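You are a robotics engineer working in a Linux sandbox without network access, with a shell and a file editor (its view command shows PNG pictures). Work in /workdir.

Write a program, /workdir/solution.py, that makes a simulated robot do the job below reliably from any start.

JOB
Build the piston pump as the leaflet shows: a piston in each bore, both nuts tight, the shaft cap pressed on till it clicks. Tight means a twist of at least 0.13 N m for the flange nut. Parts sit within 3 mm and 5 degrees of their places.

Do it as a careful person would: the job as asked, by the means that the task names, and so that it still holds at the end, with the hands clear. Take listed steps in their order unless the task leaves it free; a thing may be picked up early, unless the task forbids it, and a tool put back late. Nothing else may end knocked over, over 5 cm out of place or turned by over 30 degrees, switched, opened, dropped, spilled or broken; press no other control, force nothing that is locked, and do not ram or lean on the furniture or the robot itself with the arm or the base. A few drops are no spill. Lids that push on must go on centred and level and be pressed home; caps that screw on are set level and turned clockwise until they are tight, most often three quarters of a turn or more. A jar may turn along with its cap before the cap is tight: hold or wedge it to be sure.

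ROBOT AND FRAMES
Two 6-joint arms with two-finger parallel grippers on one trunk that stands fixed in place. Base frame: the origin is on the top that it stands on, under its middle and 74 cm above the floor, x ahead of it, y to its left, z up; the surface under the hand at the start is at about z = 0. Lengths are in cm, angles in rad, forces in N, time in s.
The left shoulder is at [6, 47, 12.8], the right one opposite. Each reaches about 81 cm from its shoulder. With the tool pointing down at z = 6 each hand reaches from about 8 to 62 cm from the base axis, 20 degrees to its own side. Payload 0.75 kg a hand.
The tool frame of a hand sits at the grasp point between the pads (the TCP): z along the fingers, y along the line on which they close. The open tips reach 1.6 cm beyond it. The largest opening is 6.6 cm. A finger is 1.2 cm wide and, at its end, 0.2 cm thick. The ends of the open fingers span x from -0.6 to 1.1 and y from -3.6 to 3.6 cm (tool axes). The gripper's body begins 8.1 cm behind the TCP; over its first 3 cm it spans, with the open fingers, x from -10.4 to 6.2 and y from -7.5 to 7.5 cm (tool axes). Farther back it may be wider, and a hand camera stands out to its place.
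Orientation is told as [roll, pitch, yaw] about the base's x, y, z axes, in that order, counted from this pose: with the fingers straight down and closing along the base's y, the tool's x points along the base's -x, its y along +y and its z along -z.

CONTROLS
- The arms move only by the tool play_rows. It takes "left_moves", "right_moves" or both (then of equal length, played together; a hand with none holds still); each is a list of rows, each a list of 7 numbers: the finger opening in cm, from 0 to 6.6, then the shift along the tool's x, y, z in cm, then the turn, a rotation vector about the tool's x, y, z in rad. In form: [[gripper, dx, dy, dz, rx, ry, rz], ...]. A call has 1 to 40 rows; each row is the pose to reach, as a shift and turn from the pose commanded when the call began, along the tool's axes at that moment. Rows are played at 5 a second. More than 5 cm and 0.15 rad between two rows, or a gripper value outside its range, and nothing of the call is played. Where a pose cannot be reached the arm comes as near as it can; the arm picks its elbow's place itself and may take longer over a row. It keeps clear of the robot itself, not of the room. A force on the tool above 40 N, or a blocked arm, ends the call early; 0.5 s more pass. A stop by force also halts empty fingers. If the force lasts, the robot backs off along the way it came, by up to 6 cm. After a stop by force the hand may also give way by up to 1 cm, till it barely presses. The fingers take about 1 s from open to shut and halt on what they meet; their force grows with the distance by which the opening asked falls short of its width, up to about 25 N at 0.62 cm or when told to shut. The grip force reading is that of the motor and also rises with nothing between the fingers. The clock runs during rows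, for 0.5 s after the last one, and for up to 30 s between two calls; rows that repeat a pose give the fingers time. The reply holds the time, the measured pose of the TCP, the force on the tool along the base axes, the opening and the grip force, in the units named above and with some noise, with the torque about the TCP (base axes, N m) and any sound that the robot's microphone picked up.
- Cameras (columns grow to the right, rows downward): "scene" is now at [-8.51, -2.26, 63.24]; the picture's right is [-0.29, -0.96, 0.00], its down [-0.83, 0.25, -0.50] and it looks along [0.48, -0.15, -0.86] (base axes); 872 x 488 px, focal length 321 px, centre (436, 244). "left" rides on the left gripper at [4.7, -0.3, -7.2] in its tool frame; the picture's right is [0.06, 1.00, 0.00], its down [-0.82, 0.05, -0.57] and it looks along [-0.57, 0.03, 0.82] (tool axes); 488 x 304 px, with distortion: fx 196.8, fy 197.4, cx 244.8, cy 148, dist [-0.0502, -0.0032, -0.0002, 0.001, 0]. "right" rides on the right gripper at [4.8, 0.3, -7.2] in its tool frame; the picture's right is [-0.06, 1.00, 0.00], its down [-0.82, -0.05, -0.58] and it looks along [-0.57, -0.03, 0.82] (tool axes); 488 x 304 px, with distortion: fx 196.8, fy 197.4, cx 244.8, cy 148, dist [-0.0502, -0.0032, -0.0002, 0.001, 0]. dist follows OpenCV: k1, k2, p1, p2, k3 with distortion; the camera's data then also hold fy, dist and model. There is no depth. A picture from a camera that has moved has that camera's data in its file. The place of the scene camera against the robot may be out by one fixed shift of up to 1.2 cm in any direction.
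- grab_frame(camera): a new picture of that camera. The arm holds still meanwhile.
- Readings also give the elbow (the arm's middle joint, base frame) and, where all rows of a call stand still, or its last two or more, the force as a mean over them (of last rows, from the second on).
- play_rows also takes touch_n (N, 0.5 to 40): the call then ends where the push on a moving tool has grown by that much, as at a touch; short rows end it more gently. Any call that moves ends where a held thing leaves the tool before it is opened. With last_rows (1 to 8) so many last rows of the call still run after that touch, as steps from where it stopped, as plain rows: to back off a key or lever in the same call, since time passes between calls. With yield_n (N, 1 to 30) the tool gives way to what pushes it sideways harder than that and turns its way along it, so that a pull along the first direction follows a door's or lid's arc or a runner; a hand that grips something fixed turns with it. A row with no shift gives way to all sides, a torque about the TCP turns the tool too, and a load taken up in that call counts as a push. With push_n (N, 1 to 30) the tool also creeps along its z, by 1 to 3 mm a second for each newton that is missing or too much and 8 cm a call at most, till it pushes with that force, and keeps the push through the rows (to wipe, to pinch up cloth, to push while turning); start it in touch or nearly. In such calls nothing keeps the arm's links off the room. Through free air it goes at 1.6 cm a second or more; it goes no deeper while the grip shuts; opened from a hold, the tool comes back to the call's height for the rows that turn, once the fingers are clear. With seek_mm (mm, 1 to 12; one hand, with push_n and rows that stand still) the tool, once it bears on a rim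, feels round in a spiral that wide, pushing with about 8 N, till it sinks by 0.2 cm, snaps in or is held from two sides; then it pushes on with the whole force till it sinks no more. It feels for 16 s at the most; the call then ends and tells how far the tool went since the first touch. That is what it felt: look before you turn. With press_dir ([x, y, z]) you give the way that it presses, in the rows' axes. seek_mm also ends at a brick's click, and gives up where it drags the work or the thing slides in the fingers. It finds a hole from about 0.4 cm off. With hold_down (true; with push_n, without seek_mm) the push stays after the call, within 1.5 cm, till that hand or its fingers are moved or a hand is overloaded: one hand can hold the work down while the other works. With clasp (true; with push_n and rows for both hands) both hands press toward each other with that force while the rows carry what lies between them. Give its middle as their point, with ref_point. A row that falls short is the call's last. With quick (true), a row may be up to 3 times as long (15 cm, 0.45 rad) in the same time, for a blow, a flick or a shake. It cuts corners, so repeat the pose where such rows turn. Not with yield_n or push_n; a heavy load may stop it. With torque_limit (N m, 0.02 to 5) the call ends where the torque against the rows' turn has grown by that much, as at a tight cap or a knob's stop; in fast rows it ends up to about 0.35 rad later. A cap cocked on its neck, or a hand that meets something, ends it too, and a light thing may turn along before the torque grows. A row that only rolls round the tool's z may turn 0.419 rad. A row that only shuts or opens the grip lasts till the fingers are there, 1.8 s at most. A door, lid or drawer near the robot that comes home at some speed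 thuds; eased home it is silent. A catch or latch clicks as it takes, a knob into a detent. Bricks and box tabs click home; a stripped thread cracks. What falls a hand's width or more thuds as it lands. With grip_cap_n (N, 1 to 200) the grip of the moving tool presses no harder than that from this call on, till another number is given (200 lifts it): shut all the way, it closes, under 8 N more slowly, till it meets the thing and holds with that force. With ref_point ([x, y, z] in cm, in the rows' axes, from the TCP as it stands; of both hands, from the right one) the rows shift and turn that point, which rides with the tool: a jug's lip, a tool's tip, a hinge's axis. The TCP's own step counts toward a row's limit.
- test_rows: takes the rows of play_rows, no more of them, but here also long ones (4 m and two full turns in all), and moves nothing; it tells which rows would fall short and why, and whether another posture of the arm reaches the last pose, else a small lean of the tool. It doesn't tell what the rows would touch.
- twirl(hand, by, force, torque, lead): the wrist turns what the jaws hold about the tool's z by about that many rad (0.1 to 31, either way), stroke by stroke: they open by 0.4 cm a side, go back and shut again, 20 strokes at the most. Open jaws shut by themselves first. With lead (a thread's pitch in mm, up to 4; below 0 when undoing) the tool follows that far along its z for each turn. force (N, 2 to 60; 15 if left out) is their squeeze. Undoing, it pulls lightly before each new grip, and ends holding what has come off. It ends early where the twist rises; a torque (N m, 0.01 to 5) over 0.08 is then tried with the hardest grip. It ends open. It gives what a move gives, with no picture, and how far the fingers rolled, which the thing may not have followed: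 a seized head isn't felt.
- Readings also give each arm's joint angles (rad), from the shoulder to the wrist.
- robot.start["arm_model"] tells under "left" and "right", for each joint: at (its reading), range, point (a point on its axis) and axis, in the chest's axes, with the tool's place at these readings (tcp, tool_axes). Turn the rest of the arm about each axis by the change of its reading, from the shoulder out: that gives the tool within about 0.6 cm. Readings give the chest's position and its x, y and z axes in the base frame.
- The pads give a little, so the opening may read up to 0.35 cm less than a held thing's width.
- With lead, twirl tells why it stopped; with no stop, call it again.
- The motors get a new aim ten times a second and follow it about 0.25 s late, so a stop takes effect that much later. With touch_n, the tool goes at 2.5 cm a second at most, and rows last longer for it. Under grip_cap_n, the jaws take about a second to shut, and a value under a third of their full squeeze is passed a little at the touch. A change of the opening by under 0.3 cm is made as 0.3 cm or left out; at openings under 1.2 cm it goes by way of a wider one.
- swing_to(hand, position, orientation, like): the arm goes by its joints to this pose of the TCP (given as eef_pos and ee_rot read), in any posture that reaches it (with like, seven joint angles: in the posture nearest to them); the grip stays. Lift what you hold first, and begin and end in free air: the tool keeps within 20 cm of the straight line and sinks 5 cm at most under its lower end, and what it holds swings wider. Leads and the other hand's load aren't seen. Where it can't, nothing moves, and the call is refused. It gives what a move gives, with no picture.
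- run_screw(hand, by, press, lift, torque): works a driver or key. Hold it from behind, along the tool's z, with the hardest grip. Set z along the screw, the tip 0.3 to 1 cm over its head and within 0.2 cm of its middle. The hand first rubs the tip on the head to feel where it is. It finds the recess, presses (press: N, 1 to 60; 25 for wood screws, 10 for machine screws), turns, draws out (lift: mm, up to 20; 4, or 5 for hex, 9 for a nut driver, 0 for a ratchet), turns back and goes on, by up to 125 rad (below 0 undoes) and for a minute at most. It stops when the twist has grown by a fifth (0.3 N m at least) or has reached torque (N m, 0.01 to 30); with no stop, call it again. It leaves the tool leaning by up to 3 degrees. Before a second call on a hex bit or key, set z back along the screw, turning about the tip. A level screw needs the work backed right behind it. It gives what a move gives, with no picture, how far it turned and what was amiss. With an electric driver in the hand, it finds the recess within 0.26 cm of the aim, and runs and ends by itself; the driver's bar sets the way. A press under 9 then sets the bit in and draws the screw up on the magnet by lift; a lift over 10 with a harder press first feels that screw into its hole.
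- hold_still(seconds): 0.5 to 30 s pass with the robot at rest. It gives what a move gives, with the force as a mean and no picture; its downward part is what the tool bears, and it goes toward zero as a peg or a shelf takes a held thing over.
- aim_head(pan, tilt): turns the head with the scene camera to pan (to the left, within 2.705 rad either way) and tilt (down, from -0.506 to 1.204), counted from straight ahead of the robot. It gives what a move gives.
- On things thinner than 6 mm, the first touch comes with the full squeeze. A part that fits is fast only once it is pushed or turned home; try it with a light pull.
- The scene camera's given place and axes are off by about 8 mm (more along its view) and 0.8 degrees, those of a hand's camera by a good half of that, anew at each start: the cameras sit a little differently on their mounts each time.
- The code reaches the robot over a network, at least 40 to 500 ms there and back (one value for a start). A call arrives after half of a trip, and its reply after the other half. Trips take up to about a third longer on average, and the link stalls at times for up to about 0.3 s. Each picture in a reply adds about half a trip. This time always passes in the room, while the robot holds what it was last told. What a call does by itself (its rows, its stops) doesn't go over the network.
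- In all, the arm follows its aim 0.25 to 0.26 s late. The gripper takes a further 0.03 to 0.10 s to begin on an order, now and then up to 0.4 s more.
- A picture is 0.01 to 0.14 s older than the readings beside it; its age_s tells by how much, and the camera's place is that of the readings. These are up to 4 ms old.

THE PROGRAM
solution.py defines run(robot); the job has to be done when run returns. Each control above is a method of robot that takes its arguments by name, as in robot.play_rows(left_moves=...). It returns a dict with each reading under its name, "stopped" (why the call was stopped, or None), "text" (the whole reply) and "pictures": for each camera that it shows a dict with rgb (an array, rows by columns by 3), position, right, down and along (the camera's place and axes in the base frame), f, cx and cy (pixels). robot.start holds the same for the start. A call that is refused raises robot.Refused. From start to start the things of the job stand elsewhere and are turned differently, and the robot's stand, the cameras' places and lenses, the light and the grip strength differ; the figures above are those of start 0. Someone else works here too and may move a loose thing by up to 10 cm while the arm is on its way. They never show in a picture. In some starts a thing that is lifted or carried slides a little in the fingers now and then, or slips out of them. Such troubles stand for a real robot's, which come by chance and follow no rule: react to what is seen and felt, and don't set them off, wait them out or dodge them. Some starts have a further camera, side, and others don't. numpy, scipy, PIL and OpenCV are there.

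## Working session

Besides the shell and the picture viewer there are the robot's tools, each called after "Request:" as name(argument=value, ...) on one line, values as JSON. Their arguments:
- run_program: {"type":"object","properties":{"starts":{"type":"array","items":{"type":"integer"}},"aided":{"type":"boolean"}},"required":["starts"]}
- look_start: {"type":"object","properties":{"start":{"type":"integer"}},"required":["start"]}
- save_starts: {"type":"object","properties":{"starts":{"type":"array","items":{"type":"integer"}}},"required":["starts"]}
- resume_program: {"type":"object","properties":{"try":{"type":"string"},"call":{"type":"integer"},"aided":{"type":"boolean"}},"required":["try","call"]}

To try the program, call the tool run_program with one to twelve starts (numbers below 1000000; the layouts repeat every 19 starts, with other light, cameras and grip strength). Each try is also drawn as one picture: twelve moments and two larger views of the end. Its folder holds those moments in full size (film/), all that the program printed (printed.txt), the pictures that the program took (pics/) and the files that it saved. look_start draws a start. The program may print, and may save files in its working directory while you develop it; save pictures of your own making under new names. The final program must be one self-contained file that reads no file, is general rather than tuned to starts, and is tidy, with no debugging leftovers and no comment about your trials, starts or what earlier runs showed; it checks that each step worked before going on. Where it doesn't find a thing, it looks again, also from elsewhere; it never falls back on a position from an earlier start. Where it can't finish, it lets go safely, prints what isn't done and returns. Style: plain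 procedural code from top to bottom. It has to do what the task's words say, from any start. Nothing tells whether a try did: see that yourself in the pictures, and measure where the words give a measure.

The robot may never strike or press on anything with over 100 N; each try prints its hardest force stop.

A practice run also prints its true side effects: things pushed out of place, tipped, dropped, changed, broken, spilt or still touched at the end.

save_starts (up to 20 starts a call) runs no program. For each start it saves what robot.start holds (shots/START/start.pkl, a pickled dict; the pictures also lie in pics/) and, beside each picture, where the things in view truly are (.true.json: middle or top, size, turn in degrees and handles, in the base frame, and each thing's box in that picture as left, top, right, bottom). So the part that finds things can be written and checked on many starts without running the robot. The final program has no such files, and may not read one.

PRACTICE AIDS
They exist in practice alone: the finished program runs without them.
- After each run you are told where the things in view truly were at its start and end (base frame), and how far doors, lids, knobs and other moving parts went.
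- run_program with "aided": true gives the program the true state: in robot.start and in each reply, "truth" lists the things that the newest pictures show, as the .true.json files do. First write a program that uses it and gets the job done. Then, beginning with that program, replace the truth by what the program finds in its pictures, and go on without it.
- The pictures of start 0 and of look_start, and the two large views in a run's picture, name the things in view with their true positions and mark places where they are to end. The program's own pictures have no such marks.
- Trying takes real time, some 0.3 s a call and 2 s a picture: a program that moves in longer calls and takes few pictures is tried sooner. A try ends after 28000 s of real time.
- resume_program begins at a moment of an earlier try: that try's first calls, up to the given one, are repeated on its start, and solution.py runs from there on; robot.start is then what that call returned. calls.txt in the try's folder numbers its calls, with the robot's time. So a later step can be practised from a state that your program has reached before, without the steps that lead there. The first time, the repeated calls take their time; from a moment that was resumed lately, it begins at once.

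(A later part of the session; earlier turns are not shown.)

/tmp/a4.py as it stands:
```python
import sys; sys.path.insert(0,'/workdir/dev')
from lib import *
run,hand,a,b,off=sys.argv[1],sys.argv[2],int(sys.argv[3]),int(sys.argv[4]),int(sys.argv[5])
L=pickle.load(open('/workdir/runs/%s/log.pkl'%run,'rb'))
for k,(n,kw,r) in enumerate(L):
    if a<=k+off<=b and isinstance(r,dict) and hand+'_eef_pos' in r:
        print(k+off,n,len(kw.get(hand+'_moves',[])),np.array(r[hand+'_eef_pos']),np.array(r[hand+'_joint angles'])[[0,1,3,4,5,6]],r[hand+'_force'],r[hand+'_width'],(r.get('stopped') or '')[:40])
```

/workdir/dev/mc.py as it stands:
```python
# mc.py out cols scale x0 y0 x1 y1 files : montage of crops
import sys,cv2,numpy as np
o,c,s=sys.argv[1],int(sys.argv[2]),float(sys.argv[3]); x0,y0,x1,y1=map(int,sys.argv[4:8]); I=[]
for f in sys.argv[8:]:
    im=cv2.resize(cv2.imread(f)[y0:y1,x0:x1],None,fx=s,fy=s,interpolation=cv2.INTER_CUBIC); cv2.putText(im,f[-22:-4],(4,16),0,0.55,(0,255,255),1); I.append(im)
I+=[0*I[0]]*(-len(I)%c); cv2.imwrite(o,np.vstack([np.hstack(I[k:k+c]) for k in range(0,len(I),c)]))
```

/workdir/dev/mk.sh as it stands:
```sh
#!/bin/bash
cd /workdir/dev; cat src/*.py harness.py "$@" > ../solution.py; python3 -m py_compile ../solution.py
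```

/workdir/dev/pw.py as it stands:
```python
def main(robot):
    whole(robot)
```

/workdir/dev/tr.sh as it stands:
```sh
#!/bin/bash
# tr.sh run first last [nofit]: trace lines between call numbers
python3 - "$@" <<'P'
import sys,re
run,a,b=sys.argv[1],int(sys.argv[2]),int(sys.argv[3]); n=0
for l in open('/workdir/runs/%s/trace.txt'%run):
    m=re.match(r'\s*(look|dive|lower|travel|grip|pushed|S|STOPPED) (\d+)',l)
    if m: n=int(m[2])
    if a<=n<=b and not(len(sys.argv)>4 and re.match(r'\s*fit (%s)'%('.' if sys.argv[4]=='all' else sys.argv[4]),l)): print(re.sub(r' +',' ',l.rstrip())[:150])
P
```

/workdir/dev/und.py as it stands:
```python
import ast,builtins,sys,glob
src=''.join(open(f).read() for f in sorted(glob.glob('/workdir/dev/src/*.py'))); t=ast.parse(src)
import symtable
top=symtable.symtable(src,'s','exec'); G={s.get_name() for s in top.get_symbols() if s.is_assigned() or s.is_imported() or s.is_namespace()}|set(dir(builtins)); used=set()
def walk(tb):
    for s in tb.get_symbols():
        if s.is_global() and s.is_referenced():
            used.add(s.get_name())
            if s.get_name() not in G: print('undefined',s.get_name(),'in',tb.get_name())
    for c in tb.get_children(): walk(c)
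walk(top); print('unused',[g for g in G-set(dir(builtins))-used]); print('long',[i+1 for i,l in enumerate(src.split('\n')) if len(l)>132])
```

```bash
cd /workdir/dev; ./tr.sh 079_start139 52 130 all | head -70; python3 /tmp/a4.py 079_start139 left 58 63 52 | cut -c1-130;  python3 /tmp/a4.py 079_start139 left 72 125 52 | cut -c1-130 | awk 'NR<12 || NR%4==0'
```

```text
 travel 53 right [ 32. -47. 36.] miss [-0. 0.04 -0.07] t 95.2
 travel 54 left [53.25 5.69 13.8 ] miss [ 0.09 0. -0.04] t 100.4
 look 55 left
 travel 56 left [61.64 1.84 9.84] miss [ 0.06 -0.15 -0.19] t 102.8
 dive 57 [0. 0.6 1.2] rot [-0. 1. -6.] n 1 trim [ 1. 1. 2. -9. -5. 10.]
 look 58 left
 dive 59 [-0.1 0.6 -0. ] rot [-1. -2. -0.] n 2 trim [ 0. 1. 2. -8. -6. 9.]
 grip 60 0 -> width 5.75 force 25.7
!! STOPPED 62 stopped in row 1 (left hand): the held thing left the tool; the commanded pose is now the
!! MISHAP barrel ['take', 'heave', 'send'] [64.11 2.76 8.57]
== checkpoint mishap62 call 62 t 111.3 cpu 6
 grip 63 1.2 -> width 1.2 force 0.0
 slide 64 [63.73 3.11 18.36]
 LOOK AT [64.11 2.76 0. ] 24 0
 travel 66 left [47.4 15.48 24. ] miss [-0.02 0.06 0.18] t 118.5
 look 67 left
!! FOUND barrel None [64.01 1.41 -0.01 0. 0. 0.47]
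HAND OVER barrel
TAKE barrel right tilt 0.90 [64.01 1.41 -0.01]
 travel 68 left [32. 47. 36.] miss [-0. -0.12 -0.02] t 129.3
 travel 69 right [57.65 -4.81 13.8 ] miss [ 0.14 -0.11 0.44] t 134.4
 look 70 right
 travel 71 right [63.78 0.93 9.83] miss [ 0.15 -0.06 0.84] t 137.0
 dive 72 [ 0.2 0.6 -4.9] rot [-3. -9. 5.] n 1 trim [-0. -9. 4. -2. 1. -8.]
 look 73 right
 dive 74 [-0.4 -0.8 0.8] rot [ 5. -5. -0.] n 2 trim [ 0. -10. 8. -2. -6. -7.]
 grip 75 0 -> width 5.75 force 26.3
 look 118 right
 hold True [-2.4 0.01 -3.1 -0.11 0.68 -0.34]
PUT barrel None [35. -3. 0. 0. 0. 1.8]
 travel 120 right [35.04 -3.11 6.92] miss [0.2 0.17 0.61] t 214.2
 look 121 right
 hold True [-2.4 -0. -3.11 -0.11 0.69 -0.33]
 dive 122 [-2.7 -1.1 -5. ] rot [12. 3. -9.] n 1 trim [-1. -5. -3. 12. -0. 3.]
 look 123 right
 hold True [-2.4 -0.01 -3.12 -0.11 0.69 -0.33]
 dive 124 [ 0.2 -1.1 -0.8] rot [ 2. -2. 2.] n 2 trim [ 0. -7. -2. 13. -1. 2.]
 dive 125 [0.4 0.5 0. ] rot [-1. -3. 0.] n 2 trim [ 0. -7. -2. 13. -1. 2.]
 look 126 right
 hold True [-2.41 -0. -3. -0.11 0.7 -0.32]
 grip 127 6.6 -> width 6.6 force 0.2
 slide 128 [34.94 -3.18 8.64]
 look 129 right
 rests barrel [ 0.01 -0.02 0. -0. 0. -0.01]
TAKE barrel right tilt 0.30 [35.02 -2.99 0. ]
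 travel 130 right [35.09 -2.87 14.17] miss [-0.09 -0.06 0.03] t 230.7
59 play_rows 8 [61.55  1.81  3.82] [ 0.747  0.962  0.897 -0.52   0.482  0.668] [1.2, -1.1, 2.2] 6.6 
60 play_rows 2 [61.5   1.8   3.58] [ 0.747  0.962  0.906 -0.524  0.473  0.674] [-3.6, 2.5, 3.6] 5.75 
61 play_rows 4 [63.27  2.72 11.4 ] [ 0.744  0.939  0.7   -0.506  0.702  0.654] [-1.1, -0.3, -1.3] 5.41 
62 play_rows 4 [63.28  2.75 12.1 ] [ 0.745  0.93   0.696 -0.506  0.707  0.653] [-2.1, 2.3, -0.2] 0.0 stopped in row 1 (left hand):
63 play_rows 2 [63.38  2.81 12.14] [ 0.745  0.93   0.698 -0.515  0.703  0.66 ] [2.7, -1.7, 0.7] 1.2 
72 play_rows 0 [30.97 46.5  35.91] [ 0.009 -0.257  1.395  0.014  2.025  0.009] [3.2, -0.7, 0.8] 6.55 
74 play_rows 0 [30.94 46.5  35.92] [ 0.009 -0.257  1.396  0.014  2.026  0.009] [2.8, 0.2, 0.9] 6.55 
75 play_rows 0 [30.92 46.5  35.93] [ 0.009 -0.258  1.396  0.014  2.026  0.009] [2.2, -0.7, 1.5] 6.55 
76 play_rows 0 [30.9  46.51 35.95] [ 0.009 -0.258  1.396  0.014  2.026  0.009] [2.2, -1.0, 0.8] 6.55 
77 play_rows 0 [30.88 46.51 35.95] [ 0.009 -0.258  1.396  0.014  2.026  0.009] [2.6, -0.4, 1.5] 6.55 
78 play_rows 0 [30.87 46.51 35.96] [ 0.009 -0.258  1.396  0.014  2.026  0.009] [2.1, 0.0, 0.7] 6.55 
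79 play_rows 0 [30.86 46.51 35.97] [ 0.009 -0.26   1.396  0.014  2.026  0.009] [1.5, 0.2, -0.2] 6.55 
80 play_rows 0 [30.85 46.51 35.97] [ 0.009 -0.26   1.396  0.014  2.026  0.009] [1.4, 0.7, -0.2] 6.55 
81 play_rows 0 [30.84 46.5  36.  ] [ 0.009 -0.26   1.396  0.014  2.026  0.009] [2.7, 1.0, 0.9] 6.55 
82 play_rows 0 [30.82 46.5  36.01] [ 0.009 -0.26   1.396  0.014  2.026  0.009] [2.0, -0.1, 0.8] 6.55 
83 play_rows 0 [30.82 46.5  36.01] [ 0.009 -0.26   1.396  0.014  2.026  0.009] [1.5, -0.2, -0.2] 6.55 
84 play_rows 0 [30.81 46.5  36.02] [ 0.009 -0.262  1.396  0.016  2.026  0.009] [1.1, -0.4, -0.4] 6.55 
88 play_rows 0 [30.75 46.5  36.02] [ 0.009 -0.262  1.396  0.016  2.026  0.009] [2.3, -0.3, 0.7] 6.55 
92 play_rows 0 [30.73 46.5  36.04] [ 0.009 -0.264  1.396  0.016  2.028  0.009] [1.0, 0.3, 0.5] 6.55 
96 play_rows 0 [30.72 46.51 36.07] [ 0.009 -0.264  1.396  0.016  2.028  0.009] [1.1, -1.1, 0.3] 6.55 
100 play_rows 0 [30.71 46.51 36.09] [ 0.009 -0.265  1.396  0.016  2.028  0.009] [1.3, -0.1, 0.3] 6.55 
104 play_rows 0 [30.69 46.51 36.1 ] [ 0.009 -0.265  1.396  0.016  2.028  0.009] [0.5, -0.6, 0.6] 6.55 
108 play_rows 0 [30.68 46.51 36.11] [ 0.009 -0.265  1.396  0.016  2.028  0.009] [0.3, 0.1, -0.3] 6.55 
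112 play_rows 0 [30.65 46.52 36.12] [ 0.009 -0.267  1.396  0.016  2.028  0.009] [0.4, -0.3, 0.3] 6.55 
116 play_rows 0 [30.64 46.52 36.12] [ 0.009 -0.267  1.396  0.016  2.028  0.009] [0.2, 0.0, 0.5] 6.55 
122 play_rows 0 [30.62 46.51 36.14] [ 0.009 -0.267  1.396  0.016  2.028  0.009] [0.4, -0.5, 0.6] 6.55 
```

```bash
cd /workdir/dev; rm -rf src_v17; cp -r src src_v17; python3 und.py; ./mk.sh pw.py
```

```text
unused ['fit_pistons', 'run']
long []
```

Request:
run_program(starts=[131,121,120,124], aided=true)

```text
start 131: the program ran to its end; ended at 1587 s after 868 calls; force stops 0; side effects: none; picture: runs/080_start131/film.png
truly, at the start (base frame, cm): valve plate middle [44.0, 23.7, 2.7], turned -95.0 degrees; cylinder barrel middle [25.3, -22.6, 2.5], turned -67.0 degrees; guide collar middle [13.7, -19.4, 1.9], turned -98.0 degrees; retainer plate middle [43.3, 15.2, 2.6], turned -95.0 degrees; piston middle [12.7, 21.7, 3.6], turned -88.0 degrees; piston middle [12.8, 17.7, 3.6], turned -88.0 degrees; piston middle [13.0, 13.7, 3.6], turned -88.0 degrees; piston middle [13.1, 9.7, 3.6], turned -88.0 degrees; piston middle [16.8, 19.9, 3.6], turned -88.0 degrees; piston middle [16.9, 15.9, 3.6], turned -88.0 degrees; piston middle [17.0, 11.9, 3.6], turned -88.0 degrees; drive shaft middle [12.2, -30.3, 6.6], turned -98.0 degrees; thrust plate middle [42.6, 6.8, 2.7], turned -95.0 degrees; shaft bearing middle [12.7, -24.9, 1.8], turned -98.0 degrees; pump housing middle [46.7, -25.0, 4.9], turned -97.0 degrees; flange nut middle [8.9, -18.8, 1.9], turned -98.0 degrees
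truly, at the end (base frame, cm): valve plate middle [28.5, -5.0, 4.3], turned -90.0 degrees; cylinder barrel middle [28.5, -5.0, 7.1], turned -36.0 degrees; guide collar middle [28.4, -5.0, 9.3], turned -95.0 degrees; retainer plate middle [28.5, -4.9, 9.8], turned -139.0 degrees; piston middle [27.5, -3.1, 8.1], turned -78.0 degrees; piston middle [26.4, -4.6, 8.1], turned -74.0 degrees; piston middle [26.9, -6.3, 8.1], turned -108.0 degrees; piston middle [28.6, -7.1, 8.1], turned -77.0 degrees; piston middle [30.2, -6.2, 8.1], turned -76.0 degrees; piston middle [30.5, -4.4, 8.1], turned -107.0 degrees; drive shaft middle [28.5, -5.0, 11.0], turned -110.0 degrees; thrust plate middle [28.5, -5.0, 10.7], turned -101.0 degrees; shaft bearing middle [28.5, -5.0, 11.6], turned -105.0 degrees; pump housing middle [28.6, -4.9, 8.9], turned -90.0 degrees; flange nut middle [28.5, -11.8, 5.9], turned -131.0 degrees; flange nut middle [28.5, 1.8, 5.9], turned -159.0 degrees
824 MISHAP cap ['carry', 'take', 'check_place'] [  8.13 -28.85   1.18]
832 FOUND cap None [ 13.19 -22.89   1.18   0.01   0.03   0.01]
865 TEXT heard: snap
868 END OK

start 121: the program ran to its end; ended at 2530 s after 1051 calls; force stops 1, the hardest at 53 N; side effects: none; picture: runs/080_start121/film.png
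truly, at the start (base frame, cm): valve plate middle [37.0, 20.9, 2.7], turned -61.0 degrees; cylinder barrel middle [25.8, -19.5, 2.5], turned -121.0 degrees; guide collar middle [15.0, -21.7, 1.9], turned -119.0 degrees; retainer plate middle [41.2, 13.5, 2.6], turned -61.0 degrees; piston middle [7.3, 24.3, 3.6], turned -91.0 degrees; piston middle [7.3, 20.3, 3.6], turned -91.0 degrees; piston middle [7.2, 16.3, 3.6], turned -91.0 degrees; piston middle [7.2, 12.3, 3.6], turned -91.0 degrees; piston middle [11.3, 22.2, 3.6], turned -91.0 degrees; piston middle [11.2, 18.2, 3.6], turned -91.0 degrees; piston middle [11.2, 14.2, 3.6], turned -91.0 degrees; drive shaft middle [9.7, -31.3, 6.6], turned -119.0 degrees; thrust plate middle [45.4, 6.1, 2.7], turned -61.0 degrees; shaft bearing middle [12.2, -26.4, 1.8], turned -119.0 degrees; pump housing middle [40.2, -23.3, 4.9], turned -84.0 degrees; flange nut middle [10.8, -19.4, 1.9], turned -119.0 degrees
truly, at the end (base frame, cm): valve plate middle [28.5, -5.0, 4.3], turned -89.0 degrees; cylinder barrel middle [28.5, -5.0, 7.1], turned -90.0 degrees; retainer plate middle [28.5, -4.9, 9.8], turned -90.0 degrees; piston middle [29.4, -3.1, 8.1], turned -73.0 degrees; piston middle [27.6, -3.1, 8.1], turned -75.0 degrees; piston middle [26.5, -4.5, 8.1], turned -56.0 degrees; piston middle [26.9, -6.2, 8.1], turned -119.0 degrees; piston middle [28.5, -7.0, 8.1], turned -85.0 degrees; piston middle [30.2, -6.3, 8.1], turned -74.0 degrees; piston middle [30.6, -4.5, 8.1], turned -78.0 degrees; drive shaft middle [20.5, -9.6, 0.8], turned 166.0 degrees; thrust plate middle [20.2, -1.3, 1.0], turned 115.0 degrees; shaft bearing middle [28.5, -4.8, 11.0], turned -2.0 degrees; pump housing middle [24.0, -30.6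, 3.8], turned -81.0 degrees; flange nut middle [10.8, -19.6, 1.9], turned -120.0 degrees; flange nut middle [8.3, -24.0, 1.9], turned -120.0 degrees
Stopped by Stuck('the housing was not found'). Not done: housing, nuts, cap
784 MISHAP bearing [] [ 18.02 -15.77   0.91]
792 FOUND bearing None [ 18.81 -14.24   1.1    0.24   0.68  -1.32]
846 STOPPED 846 stopped in row 8 (right hand): the held thing left the tool; the commanded pose is now the
846 TEXT heard: thud
846 MISHAP housing ['travel', 'follow', 'send'] [ 29.78 -29.72  13.  ]
1050 FAIL housing Stuck('the housing was not found') [('install', 2044), ('find', 1646)]
1051 END OK

start 120: the program ran to its end; ended at 1961 s after 1183 calls; force stops 0; side effects: none; picture: runs/080_start120/film.png
truly, at the start (base frame, cm): valve plate middle [29.0, -44.7, 2.7], turned 96.0 degrees; cylinder barrel middle [61.4, 1.3, 2.5], turned 121.0 degrees; guide collar middle [64.0, 13.9, 1.9], turned 104.0 degrees; retainer plate middle [28.1, -36.2, 2.6], turned 96.0 degrees; piston middle [50.8, -43.9, 3.6], turned 57.0 degrees; piston middle [53.0, -40.6, 3.6], turned 57.0 degrees; piston middle [55.1, -37.2, 3.6], turned 57.0 degrees; piston middle [57.3, -33.8, 3.6], turned 57.0 degrees; piston middle [48.5, -40.1, 3.6], turned 57.0 degrees; piston middle [50.7, -36.7, 3.6], turned 57.0 degrees; piston middle [52.8, -33.4, 3.6], turned 57.0 degrees; drive shaft middle [61.4, 24.6, 6.6], turned 104.0 degrees; thrust plate middle [27.2, -27.8, 2.7], turned 96.0 degrees; shaft bearing middle [62.9, 19.3, 1.8], turned 104.0 degrees; pump housing middle [40.6, 12.7, 4.9], turned 72.0 degrees; flange nut middle [68.7, 15.1, 1.9], turned 104.0 degrees
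truly, at the end (base frame, cm): valve plate middle [46.5, -10.0, 4.3], turned 90.0 degrees; cylinder barrel middle [46.5, -10.0, 7.1], turned 40.0 degrees; guide collar middle [46.5, -10.0, 9.3], turned 2.0 degrees; retainer plate middle [46.5, -10.0, 9.8], turned 91.0 degrees; piston middle [48.6, -10.4, 8.1], turned 91.0 degrees; piston middle [46.5, -7.9, 8.1], turned 81.0 degrees; piston middle [45.7, -11.9, 8.1], turned 81.0 degrees; drive shaft middle [46.5, -10.0, 11.0], turned 46.0 degrees; thrust plate middle [46.5, -10.0, 10.7], turned 74.0 degrees; shaft bearing middle [46.5, -10.0, 11.6], turned 35.0 degrees; pump housing middle [46.5, -10.1, 8.9], turned 91.0 degrees; flange nut middle [46.5, -3.2, 5.9], turned 22.0 degrees; flange nut middle [46.5, -16.8, 5.9], turned 108.0 degrees; shaft cap middle [46.6, -10.0, 15.8], turned 26.0 degrees; plate holder middle [28.1, -36.2, 1.4], turned 96.0 degrees; piston holder middle [52.4, -37.8, 1.5], turned 57.0 degrees
79 FOUND barrel None [61.11  0.9  -0.01  0.    0.    0.29]
667 MISHAP bearing ['carry', 'take', 'check_place'] [35.07 -3.05 -0.01]
675 FOUND bearing None [34.06 -8.17  0.02  0.01 -0.    0.16]
1180 TEXT heard: snap
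1183 END OK

start 124: the program ran to its end; ended at 1834 s after 858 calls; force stops 3, the hardest at 48 N; side effects: none; picture: runs/080_start124/film.png
truly, at the start (base frame, cm): valve plate middle [46.4, 33.9, 2.7], turned -95.0 degrees; cylinder barrel middle [20.4, -10.8, 2.5], turned -121.0 degrees; guide collar middle [22.4, -22.0, 1.9], turned -109.0 degrees; retainer plate middle [45.7, 25.4, 2.6], turned -95.0 degrees; piston middle [18.2, 25.4, 3.6], turned -113.0 degrees; piston middle [16.7, 21.7, 3.6], turned -113.0 degrees; piston middle [15.2, 18.0, 3.6], turned -113.0 degrees; piston middle [13.6, 14.3, 3.6], turned -113.0 degrees; piston middle [21.2, 22.0, 3.6], turned -113.0 degrees; piston middle [19.6, 18.3, 3.6], turned -113.0 degrees; piston middle [18.1, 14.6, 3.6], turned -113.0 degrees; drive shaft middle [18.8, -32.4, 6.6], turned -109.0 degrees; thrust plate middle [44.9, 16.9, 2.7], turned -95.0 degrees; shaft bearing middle [20.4, -27.1, 1.8], turned -109.0 degrees; pump housing middle [44.5, -24.1, 4.9], turned -100.0 degrees; flange nut middle [17.8, -20.4, 1.9], turned -109.0 degrees
truly, at the end (base frame, cm): valve plate middle [28.5, 5.0, 4.3], turned -90.0 degrees; cylinder barrel middle [15.8, -0.7, 2.9], turned -83.0 degrees; guide collar middle [13.6, -0.9, 2.8], turned -83.0 degrees; retainer plate middle [13.1, -1.0, 2.9], turned 97.0 degrees; piston middle [14.7, 0.3, 4.6], turned -84.0 degrees; piston middle [14.6, 1.3, 3.1], turned -83.0 degrees; piston middle [14.9, -1.5, 4.8], turned -83.0 degrees; drive shaft middle [21.9, 2.0, 2.0], turned 45.0 degrees; thrust plate middle [23.3, -12.5, 0.3], turned -45.0 degrees; shaft bearing middle [18.6, 5.4, 1.8], turned 42.0 degrees; pump housing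 middle [44.5, -24.1, 4.9], turned -100.0 degrees; flange nut middle [17.8, -20.4, 1.9], turned -109.0 degrees; flange nut middle [16.2, -25.1, 1.9], turned -109.0 degrees; shaft cap middle [14.4, -29.8, 2.2], turned -109.0 degrees; shaft holder middle [18.5, -26.5, 2.0], turned -109.0 degrees; plate holder middle [45.6, 25.4, 1.4], turned -95.0 degrees
Stopped by Stuck('the bearing could not be brought to its place'). Not done: bearing, housing, nuts, cap
809 FOUND bearing None [ 35.07 -11.37   1.74   1.76   0.58  -1.78]
824 MISHAP bearing ['travel', 'follow', 'send'] [19.88 -2.29  5.88]
837 FOUND bearing None [21.65  3.42  2.18  1.79  0.72 -1.74]
853 STOPPED 853 stopped in row 1 (right hand): the force on the tool passed its limit at 45 N (the reading
853 MISHAP bearing ['hand_over', 'carry', 'take'] [21.66  3.42  2.18]
855 FAIL bearing Stuck('the bearing could not be brought to its place') [('press_in', 2117), ('install', 2057)]
858 END OK
```

```bash
cd /workdir/dev; for r in 080_start121 080_start124; do echo == $r; grep -n "STEP\|!!" /workdir/runs/$r/trace.txt | cut -c1-170 | tail -42; done
```

```text
== 080_start121
541:STEP 5 piston in bore 6
644:STEP 6 piston in bore 2
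751:STEP 7 piston in bore 5
830:!! MISHAP piston 5 ['press_in', 'press', 'check_seats'] 
851:!! FOUND piston 5 barrel [28.55 -6.9   7.6  -0.05 -0.    1.05]
893:STEP 8 piston in bore 7
997:STEP 9 piston in bore 3
1085:!! MISHAP piston 3 ['press_in', 'press', 'check_seats'] 
1106:!! FOUND piston 3 barrel [26.46 -4.26  7.64 -0.06 -0.01  1.  ]
1125:!! MISHAP piston 3 ['press_in', 'press', 'check_seats'] 
1146:!! FOUND piston 3 barrel [26.5  -4.09  7.33 -0.06  0.    1.03]
1164:!! MISHAP piston 3 ['press_in', 'press', 'check_seats'] 
1187:!! FOUND piston 3 barrel [26.49 -4.06  7.17 -0.05  0.    1.  ]
1233:STEP 10 shaft
1365:STEP 11 thrust plate
1444:STEP 12 bearing
1518:!! MISHAP bearing ['carry', 'put', 'insert'] [28.46 -4.97 17.52]
1791:!! FOUND bearing None [ 16.35 -12.58   3.52   0.49   1.73  -0.12]
1810:!! STOPPED 575 stopped in row 7 (right hand): the force on the tool passed its limit at 53 N (the reading
1814:!! MISHAP bearing ['hand_over', 'carry', 'take'] [ 16.39 -12.45   3.18]
1900:!! FOUND bearing None [ 15.19 -17.93   2.13   1.6    0.84  -1.49]
1922:!! MISHAP bearing ['stand_up', 'bring_out', 'take'] [ 15.19 -17.93   2.13]
2003:!! FOUND bearing None [ 15.3  -17.78   1.53   1.59   0.92  -1.56]
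2024:!! MISHAP bearing ['stand_up', 'bring_out', 'take'] [ 15.3  -17.78   1.53]
2072:!! FOUND bearing None [ 15.97 -17.44   0.82   0.27   0.78   1.99]
2085:!! MISHAP bearing ['carry', 'take', 'check_place'] [ 15.97 -17.44   0.82]
2419:!! FOUND bearing None [18.81 -9.58  4.33 -1.95  0.24  2.33]
2441:!! MISHAP bearing ['hand_over', 'carry', 'take'] [18.81 -9.58  4.33]
2700:!! FOUND bearing None [18.99 -8.15  1.64 -2.07  0.2   2.14]
2727:!! MISHAP bearing ['stand_up', 'bring_out', 'take'] [18.96 -8.11  1.52]
2730:!! TEXT right hand out of reach, approached as far as the arm can: row 1 (row 1: the arm can't take that pos
2955:!! FOUND bearing None [19.04 -7.97  1.4  -2.02  0.32  2.24]
2984:!! MISHAP bearing ['hand_over', 'carry', 'take'] [18.65 -9.29  0.85]
3026:!! FOUND bearing None [ 18.02 -15.77   0.91   0.62   0.34  -1.86]
3039:!! MISHAP bearing [] [ 18.02 -15.77   0.91]
3078:!! FOUND bearing None [ 18.81 -14.24   1.1    0.24   0.68  -1.32]
3186:STEP 13 housing
3208:!! STOPPED 846 stopped in row 8 (right hand): the held thing left the tool; the commanded pose is now the
3209:!! TEXT heard: thud
3210:!! MISHAP housing ['travel', 'follow', 'send'] [ 29.78 -29.72  13.  ]
4186:!! FAIL housing Stuck('the housing was not found') [('install', 2044), ('find', 1646)]
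4189:!! END OK
== 080_start124
656:STEP 5 piston in bore 6
756:STEP 6 piston in bore 2
859:STEP 7 piston in bore 5
958:STEP 8 piston in bore 7
1061:STEP 9 piston in bore 3
1161:STEP 10 shaft
1299:STEP 11 thrust plate
1371:STEP 12 bearing
1465:!! MISHAP bearing ['carry', 'put', 'insert'] [29.73  4.37 17.89]
1516:!! FOUND bearing None [44.25  2.24  0.94 -0.87  1.67  0.54]
1546:!! MISHAP bearing [] [42.89  1.81  4.98]
1591:!! FOUND bearing None [32.19 25.49  2.29  2.05  0.93 -1.4 ]
1612:!! MISHAP bearing ['stand_up', 'bring_out', 'take'] [32.19 25.49  2.29]
1648:!! FOUND bearing None [31.84 25.4   1.59  2.02  0.86 -1.36]
1668:!! MISHAP bearing ['stand_up', 'bring_out', 'take'] [31.81 25.4   1.6 ]
1736:!! FOUND bearing None [37.41 17.71  1.52  0.66  1.11 -0.29]
1765:!! STOPPED 608 stopped in row 27 (left hand): the held thing left the tool; the commanded pose is now the
1766:!! MISHAP bearing ['travel', 'follow', 'send'] [41.43  0.21  3.2 ]
1772:!! TEXT left hand out of reach, approached as far as the arm can: row 17 (row 17: joint 4 at its end (1 is a
1809:!! FOUND bearing None [37.26 -4.76  3.03  0.72  1.77 -0.53]
1836:!! MISHAP bearing ['hand_over', 'carry', 'take'] [37.26 -4.76  3.03]
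1906:!! FOUND bearing None [ 33.61 -10.75   0.63   1.85   0.7   -1.42]
1925:!! MISHAP bearing [] [ 33.61 -10.75   0.63]
1970:!! FOUND bearing None [33.42 -7.63  2.87  1.36  1.71 -0.62]
1998:!! MISHAP bearing ['stand_up', 'bring_out', 'take'] [33.38 -7.84  3.14]
2046:!! FOUND bearing None [34.03 -8.72  1.26  1.84  0.13 -1.93]
2063:!! STOPPED 697 stopped in row 5 (right hand): the force on the tool passed its limit at 43 N (the reading
2067:!! MISHAP bearing [] [34.03 -8.72  1.26]
2257:!! FOUND bearing None [38.3  -8.69  1.84  1.28  1.66 -0.87]
2283:!! MISHAP bearing ['stand_up', 'bring_out', 'take'] [38.3  -8.69  1.84]
2504:!! FOUND bearing None [34.03 -9.3  -0.16 -0.16  1.92 -0.11]
2521:!! STOPPED 773 stopped in row 4 (right hand): the force on the tool passed its limit at 48 N (the reading
2525:!! MISHAP bearing [] [34.03 -9.3  -0.16]
2617:!! FOUND bearing None [31.75 -8.49  0.37 -0.74  1.19 -0.42]
2635:!! MISHAP bearing [] [31.75 -8.49  0.37]
2688:!! FOUND bearing None [ 35.07 -11.37   1.74   1.76   0.58  -1.78]
2720:!! MISHAP bearing ['travel', 'follow', 'send'] [19.88 -2.29  5.88]
2820:!! FOUND bearing None [21.65  3.42  2.18  1.79  0.72 -1.74]
2846:!! STOPPED 853 stopped in row 1 (right hand): the force on the tool passed its limit at 45 N (the reading
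2848:!! MISHAP bearing ['hand_over', 'carry', 'take'] [21.66  3.42  2.18]
2853:!! FAIL bearing Stuck('the bearing could not be brought to its place') [('press_in', 2117), ('install', 2057)]
2856:!! END OK
```

```bash
cd /workdir/dev; sed -n 1444,1545p /workdir/runs/080_start121/trace.txt | sed 's/  */ /g' | cut -c1-150; echo ======; sed -n 1371,1480p /workdir/runs/080_start124/trace.txt | sed 's/  */ /g' | cut -c1-150
```

```text
STEP 12 bearing
TAKE bearing right tilt 0.00 [ 12.16 -26.45 1.21]
 travel 507 left [32. 47. 36.] miss [0.11 0.07 0.27] t 948.2
 travel 508 right [ 12.23 -26.09 14.13] miss [-0.06 -0.04 -0.15] t 952.2
 look 509 right
 fit right fingers 0.90/1.00 [-0. -0. 0. -0. -0. -0.]
 fit shaft rack 0.81/0.90 [ 0.01 0.02 0.06 0. -0. 0. ]
 fit shaft rack 0.81/0.90 [ 0.01 0.02 0.06 -0. -0. 0. ]
 fit bearing 0.89/1.00 [-0.02 0.01 -0.02 -0. 0. 0. ]
 fit bearing 0.89/1.00 [-0.02 0.01 -0.02 -0. 0. 0. ]
 dive 510 [ 0.6 -0.1 0.4] rot [-1. 1. -1.] n 3 trim [-1. -2. 4. 2. -3. 0.]
 look 511 right
 fit right fingers 0.89/1.00 [-0. -0. 0. -0. -0. -0.]
 fit shaft rack 0.65/0.68 [-0.01 0.04 0.04 0. -0. -0. ]
 fit shaft rack 0.66/0.68 [-0.01 0.04 0.04 0. -0. -0. ]
 fit bearing 0.66/1.00 [-0.01 0. -0. -0. 0. 0. ]
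 fit bearing 0.67/1.00 [-0.01 0. -0.01 -0. 0. -0.02]
 dive 512 [-0.7 0.3 0.9] rot [-1. 2. 4.] n 4 trim [-2. 0. 4. 3. -4. -3.]
 grip 513 0 -> width 3.3 force 30.0
 slide 514 [ 12.25 -26.37 7.27]
 look 515 right
 fit bearing 0.70/0.95 [ 0.07 0.03 0. 0.01 -0.03 -0. ]
 fit bearing 0.70/0.95 [ 0.08 0.03 0.01 0.02 -0.03 -0. ]
 fit bearing 0.71/0.95 [ 0.08 0.04 0.01 0.02 -0.03 -0.01]
 hold True [-0.3 -0.01 -1.97 0.04 0.01 2.85]
PUT bearing barrel [0. 0. 6.4 0. 0. 2.84]
 travel 516 right [28.57 -4.54 21.38] miss [0.08 0.25 0.02] t 965.9
 look 517 right
 fit base 0.76/0.16 [ 0.02 -0.01 0.01 -0. -0. -0. ]
 fit retainer 0.88/0.04 [-0.01 0.11 0.03 -0. -0. -0. ]
 fit barrel 0.44/0.05 [0.06 0.01 0.01 0. 0. 0. ]
 fit bearing 0.65/0.96 [ 0.01 0.01 0.02 0. 0. -0. ]
 fit bearing 0.66/0.96 [ 0.02 0.01 0.03 0. 0. -0. ]
 fit bearing 0.66/0.96 [0.01 0.01 0.02 0. 0.01 0. ]
 hold True [-0.31 -0.01 -1.95 0.03 0.01 2.85]
 dive 518 [0.3 0.7 1.5] rot [-5. 3. 1.] n 1 trim [-2. 5. -3. 1. 5. -3.]
 look 519 right
 fit base 0.77/0.13 [-0.02 -0.03 0.01 0. -0. -0. ]
 fit barrel 0.57/0.05 [ 0.08 -0.02 0.01 0. -0. 0. ]
 fit bearing 0.64/0.96 [-0. -0. -0. -0. 0.01 -0. ]
 fit bearing 0.64/0.96 [ 0.01 0. 0.01 -0.01 0.02 -0. ]
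 fit bearing 0.65/0.96 [-0.01 -0. 0. -0.01 0.03 -0.01]
 hold True [-0.31 -0.01 -1.95 0.01 0.01 2.84]
 dive 520 [ 0.1 0. -1.4] rot [ 2. -2. 2.] n 2 trim [-2. 4. -4. 1. 5. -4.]
 dive 521 [ 1.5 -0.7 5.5] rot [-10. 5. -4.] n 2 trim [-2. 4. -4. 1. 5. -4.]
 lower 522 [28.75 -4.45 17.92] lag [ 1.3 -0.3 4.1] [0.8, -0.2, 8.1]
 lower 523 [28.76 -4.49 17.91] lag [ 2. -0.8 9. ] [3.2, 4.8, 14.9]
 lower 524 [28.77 -4.5 17.9 ] lag [ 2.2 -0.9 14.7] [3.0, 2.9, 19.9]
 lower 525 [28.8 -4.49 17.85] lag [ 2.5 -1.1 20. ] [2.0, -0.2, 19.5]
 lower 526 [28.83 -4.46 17.52] lag [ 3. -1.2 22.2] [2.5, 1.4, 25.7]
 lower 527 [28.82 -4.45 17.47] lag [ 4.6 -1.8 25.2] [1.8, -0.6, 24.5]
 lower 528 [28.62 -4.54 16.58] lag [ 2.7 -0.4 17.1] [3.3, 1.7, 17.3]
 pushed 528 left -0.68 [ 0.6 0.3 -6.8]
 lower 529 [28.61 -4.55 15.93] lag [-0.3 0.2 -5.7] [3.0, 7.6, 3.0]
 look 530 right
 fit bearing 0.06/0.64 [ 0.04 0.01 -0.01 -0. 0.01 0. ]
 fit bearing 0.21/0.64 [-0.1 -0.02 1.94 0. -0. -0. ]
 fit bearing 0.48/0.64 [ 0.13 0.05 1.74 0.18 -0.44 -0.03]
 fit ev 112
 fit ev 50
 hold True [-0.43 -0.01 -0.21 0.66 0.17 2.74]
 slide 531 [28.62 -4.6 17.68]
 look 532 right
 fit base 0.77/0.12 [ 0.04 -0.02 0.01 0. -0. -0. ]
 fit retainer 0.91/0.05 [-0.05 -0.03 0.01 -0. 0. -0. ]
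 fit barrel 0.51/0.05 [ 0.07 -0.03 0.01 0. -0. -0. ]
 fit bearing 0.58/0.94 [0.05 0.06 0.04 0.02 0. 0. ]
 fit bearing 0.65/0.94 [0.15 0.08 0.21 0.01 0.04 0. ]
 fit ev 117
 fit ev 107
 fit bearing 0.67/0.94 [0.15 0.08 0.21 0.01 0.04 0.04]
 fit ev 118
 fit ev 107
 hold True [-0.47 -0.05 -0.14 0.67 0.2 2.74]
!! MISHAP bearing ['carry', 'put', 'insert'] [28.46 -4.97 17.52]
== checkpoint mishap532 call 532 t 990.8 cpu 59
 travel 533 right [ 17. -15. 5.95] miss [0.13 0.25 0.17] t 996.9
 lower 534 [ 16.93 -15.28 4.91] lag [-3. -0.3 -1.8] [-1.0, 0.0, 1.8]
 lower 535 [ 17.09 -14.88 4.09] lag [-0.4 -0.6 -1.1] [-2.0, -1.9, 1.3]
 lower 536 [ 16.96 -14.93 3.5 ] lag [-0.5 0.1 1.1] [-0.2, -0.4, 2.0]
 lower 537 [ 17.12 -14.95 2.72] lag [ 0.1 -1.1 -0.9] [-0.3, 0.2, 2.3]
 lower 538 [ 16.98 -14.96 2.01] lag [ 0.1 -0.5 -0.1] [1.1, 0.3, 1.9]
 lower 539 [ 17.07 -14.83 1.96] lag [ 2. -0.8 3.8] [-3.0, -1.5, 12.0]
 pushed 539 left 0.01 [ 2. -0.2 0.1]
 lower 540 [ 17.09 -14.81 1.96] lag [ 0.3 -0.1 0.8] [-2.3, -3.7, 4.4]
 fit LOSE bearing
 grip 541 4.14 -> width 4.13 force 0.1
 slide 542 [ 17.11 -14.85 6.02]
 LOOK AT [ 17.02 -15.16 0. ] 24 0
 travel 543 right [ 14.08 -23.66 24. ] miss [ 0.03 0.09 -0.1 ] t 1013.3
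 look 544 right
 fit plate rack 0.86/0.87 [ 0.15 -0.07 -0.03 -0. -0. -0. ]
 fit base 0.66/0.72 [-0.13 0.01 -0. -0. -0. -0. ]
 fit shaft rack 0.79/0.67 [ 0.01 0.06 -0.04 0. 0. 0. ]
 fit piston rack 0.66/0.66 [ 0.03 -0.05 -0.01 0. -0. 0. ]
 fit ev 356
 fit bearing 0.01/1.00 [ 0.01 -0. 0. 0. 0. -0. ]
 LOOK AT [ 16.77 -15.59 0.55] 8 0
 travel 545 right [ 15.8 -18.43 8.55] miss [ 0.13 0.04 -0.25] t 1017.5
 look 546 right
 fit plate rack 0.79/0.61 [-0.14 0.03 -0.06 0. -0. 0. ]
 fit base 0.52/0.60 [ 0.03 0.05 0.02 -0. -0. 0. ]
======
STEP 12 bearing
TAKE bearing right tilt 0.30 [ 21.13 -28.2 1.21]
 travel 475 left [32. 47. 36.] miss [-0.02 -0.1 -0.1 ] t 768.7
 travel 476 right [ 21.12 -28.21 14.17] miss [-0.21 -0.33 0.13] t 772.4
 look 477 right
 fit right fingers 0.94/1.00 [-0. -0. 0. 0. -0. -0.]
 fit shaft rack 0.84/0.75 [-0.01 0.03 0.04 0. -0. 0. ]
 fit shaft rack 0.84/0.75 [-0.01 0.03 0.04 0. -0. 0. ]
 fit bearing 0.87/0.98 [-0.02 0. -0.02 -0. 0. 0. ]
 fit bearing 0.87/0.98 [-0.01 0. -0.02 -0. 0. 0. ]
 dive 478 [1.1 0.3 2.8] rot [-4. 1. -7.] n 3 trim [ 6. -18. 6. -8. 10. 10.]
 look 479 right
 fit right fingers 0.93/1.00 [-0. -0. 0. 0. -0. -0.]
 fit shaft rack 0.76/0.62 [ 0.02 -0.06 0.03 0. -0. 0. ]
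 fit shaft rack 0.78/0.62 [ 0.02 -0.06 0.03 0.01 -0. 0.01]
 fit bearing 0.82/1.00 [-0. 0. 0.01 0. 0. -0. ]
 fit bearing 0.83/1.00 [-0.01 0. 0.01 0. 0. -0. ]
 dive 480 [1.2 1.1 0.4] rot [-0. -1. -5.] n 4 trim [ 5. -19. 8. -9. 9. 11.]
 dive 481 [0.2 1.2 1. ] rot [ 1. -2. -7.] n 5 trim [ 4. -19. 9. -9. 7. 12.]
 grip 482 0 -> width 3.39 force 27.9
 slide 483 [ 21.18 -27.95 6.92]
 look 484 right
 fit bearing 0.81/1.00 [-0.03 0.01 0.02 0. 0.01 0. ]
 fit bearing 0.81/1.00 [-0.03 0.01 0.03 0. 0.01 0. ]
 fit bearing 0.81/1.00 [-0.03 0.01 0.02 0. 0.01 0. ]
 hold True [-0.62 -0.01 -1.94 0.46 0.01 3.1 ]
PUT bearing barrel [ 0. 0. 6.4 -0. -0. -2.24]
 travel 485 right [29.3 4.16 21.45] miss [-0.2 -0.23 0.2 ] t 788.4
 look 486 right
 fit base 0.79/0.25 [-0. 0.01 -0.06 0. -0. 0. ]
 fit shaft 0.67/0.53 [ 0.1 -0.09 -0.01 -0. 0.01 -0.04]
 fit bearing 0.79/1.00 [ 0.01 0. 0. 0. -0. 0. ]
 fit bearing 0.80/1.00 [ 0.01 -0. 0.01 0. -0. 0. ]
 fit bearing 0.80/1.00 [ 0.02 0. 0.01 0. -0. 0. ]
 hold True [-0.63 -0.01 -1.94 0.46 0.01 3.1 ]
 dive 487 [ 3.4 -0.6 -1.9] rot [-4. 1. -4.] n 1 trim [ 1. -9. 9. -1. 5. 4.]
 look 488 right
 fit base 0.69/0.18 [-0.05 -0.01 -0.06 0. 0. -0. ]
 fit barrel 0.62/0.04 [ 0.05 -0.06 0.01 0. 0. -0. ]
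 fit bearing 0.84/1.00 [ 0. -0. 0.01 0. 0. 0. ]
 fit bearing 0.84/1.00 [ 0.01 -0. 0.01 0. 0. 0. ]
 fit bearing 0.85/1.00 [ 0.01 -0. 0.01 0. 0. 0. ]
 hold True [-0.63 -0.01 -1.93 0.45 0.01 3.1 ]
 dive 489 [-0.4 -0.4 0.1] rot [ 4. -5. -2.] n 2 trim [ 2. -11. 14. -2. 0. 6.]
 dive 490 [ 0.3 -0.6 5.3] rot [-6. 1. -1.] n 2 trim [ 2. -11. 14. -2. 0. 6.]
 lower 491 [29.46 4.24 17.98] lag [ 1.8 -0. 4.1] [2.8, 6.0, 13.8]
 lower 492 [29.4 4.04 17.98] lag [ 1. -0.4 8.8] [4.8, 10.2, 6.0]
 lower 493 [29.42 4.2 17.86] lag [ 2.8 0.1 13.5] [2.5, 4.2, 15.4]
 lower 494 [29.46 4.17 17.5 ] lag [ 3.9 -0.2 15.1] [2.5, 6.4, 17.0]
 lower 495 [29.42 4.15 17.31] lag [ 4.6 -0.1 16.1] [4.2, 6.5, 18.1]
 pushed 495 left -0.04 [ 1.5 -0. -0.4]
 lower 496 [29.44 4.15 17.3 ] lag [ 0.1 -0.2 0.7] [0.3, 0.7, -0.3]
 look 497 right
 fit bearing 0.16/1.00 [-0.04 0. 0.07 -0. 0.03 -0. ]
 fit bearing 0.34/1.00 [-0.03 0.02 0.56 0. -0.03 0. ]
 fit bearing 0.62/1.00 [ 0.15 0.04 0.56 0.01 -0.33 0.01]
 fit ev 133
 fit ev 72
 hold True [-0.61 -0.04 -1.36 -0.95 -0.02 -2.98]
 slide 498 [29.49 4.3 18.47]
 look 499 right
 fit base 0.80/0.26 [-0.05 -0.04 -0.01 0. -0. 0. ]
 fit barrel 0.71/0.06 [ 0.02 -0.02 -0.01 0. 0. 0.01]
 fit bearing 0.74/1.00 [ 0.05 -0.03 0.11 -0.01 0.04 -0. ]
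 fit bearing 0.76/1.00 [ 0.07 -0.04 0.12 -0.01 0.04 -0. ]
 fit bearing 0.76/1.00 [ 0.08 -0.03 0.12 -0.01 0.04 -0.02]
 hold True [-0.59 -0.01 -1.24 -0.9 0. -3.01]
 dive 500 [-1.1 -0.2 -2.7] rot [ 2. -5. -6.] n 3 trim [ 3. -11. 10. -5. 2. 9.]
 dive 501 [-1.3 -0. -2.8] rot [ 6. -5. 4.] n 4 trim [ 3. -11. 8. -5. 1. 7.]
 dive 502 [-0.4 0. -0.6] rot [ 4. -3. -1.] n 5 trim [ 3. -12. 9. -5. -1. 8.]
 dive 503 [1.1 0.7 2. ] rot [-1. 1. -0.] n 5 trim [ 3. -12. 9. -5. -1. 8.]
 lower 504 [29.33 3.96 17.35] lag [2.2 0.2 6.9] [2.3, 6.0, 7.3]
 lower 505 [29.4 4.07 17.33] lag [ 3.7 -0. 12.9] [2.2, 3.8, 14.3]
 lower 506 [29.46 4.19 17.14] lag [ 5.3 -0. 17.1] [2.3, 3.9, 14.9]
 lower 507 [29.41 3.87 16.5 ] lag [ 5.2 -1. 15.6] [2.1, 4.8, 13.8]
 pushed 507 left -0.16 [ 2. -0.9 -1.6]
 lower 508 [29.44 3.9 16.49] lag [ 0.5 -0.1 0.7] [2.6, 3.6, 2.5]
 look 509 right
 fit bearing 0.19/0.79 [-0.02 -0.02 0.04 0. 0.03 0. ]
 fit bearing 0.29/0.79 [-0.01 -0.09 1.13 0. 0.01 -0. ]
 fit bearing 0.51/0.79 [ 0.42 0.01 0.83 -0.03 -0.27 -0.03]
 fit ev 77
 fit ev 39
 hold True [-0.48 -0.02 -0.31 1.27 -0.04 2.83]
 slide 510 [29.58 4.01 17.85]
 look 511 right
 fit base 0.63/0.09 [-0.03 0. -0.03 0. 0. 0. ]
 fit shaft 0.53/0.47 [-0.09 -0.05 0.09 0.02 0.01 -0.01]
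 fit bearing 0.47/0.99 [ 0.04 -0.02 0. -0. -0. -0. ]
 fit bearing 0.50/0.99 [ 0.23 0.09 0.74 0.07 -0.02 0.03]
 fit bearing 0.82/0.99 [-0.41 0. 0.78 0.13 -0.02 0.1 ]
 fit ev 157
 fit ev 117
 hold True [ 0.37 -0.06 -0.1 -1.28 -0.09 -2.75]
!! MISHAP bearing ['carry', 'put', 'insert'] [29.73 4.37 17.89]
== checkpoint mishap511 call 511 t 827.4 cpu 57
 travel 512 right [44. 3. 5.89] miss [-0.16 -0.16 -0.01] t 834.5
 lower 513 [44.13 3.29 4.89] lag [ 3.1 0.8 -3.1] [0.1, 1.1, 1.2]
 lower 514 [44.08 3.23 4.62] lag [4.3 1.3 4.4] [4.0, 6.2, -0.6]
 lower 515 [44.12 3.15 4.44] lag [5.2 0.9 5.3] [3.4, 5.5, -1.5]
 lower 516 [43.97 3.06 4.24] lag [4. 0.8 5. ] [4.6, 5.1, -0.2]
 lower 517 [43.81 3.01 3.06] lag [ 2.3 2. -5. ] [-1.7, -1.3, 1.6]
 lower 518 [43.91 2.94 1.93] lag [ 1.6 1.7 -4.3] [-1.1, -0.1, 2.2]
 lower 519 [44.2 3.01 2.1 ] lag [3.4 0.1 4.8] [-0.1, 0.5, 0.6]
 lower 520 [44.26 3.16 1.93] lag [5.1 0.4 5.4] [-0.4, -1.8, 7.0]
 lower 521 [44.25 3.2 1.92] lag [ 6.8 -0.3 7. ] [5.4, 6.0, -0.6]
 pushed 521 left 0.05 [ 3.3 -0.8 0.5]
 lower 522 [44.31 3.32 1.94] lag [1.3 0.3 0.9] [-6.1, -8.1, 3.9]
 fit LOSE bearing
 grip 523 4.15 -> width 4.16 force 0.2
```

```bash
cd /workdir/dev; A=/workdir/runs/080_start121; B=/workdir/runs/080_start124; ls $A | grep -E "o(49|50|51|52|53)" | tr '\n' ' '; python3 mc.py /tmp/m1.png 4 0.95 330 60 750 480 $A/o517.jpg $A/o519.jpg $A/o530.jpg $A/o532.jpg $B/o486.jpg $B/o488.jpg $B/o497.jpg $B/o499.jpg
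```

```text
o502.jpg o505.jpg o509.jpg o511.jpg o515.jpg o517.jpg o519.jpg o530.jpg o532.jpg 
```

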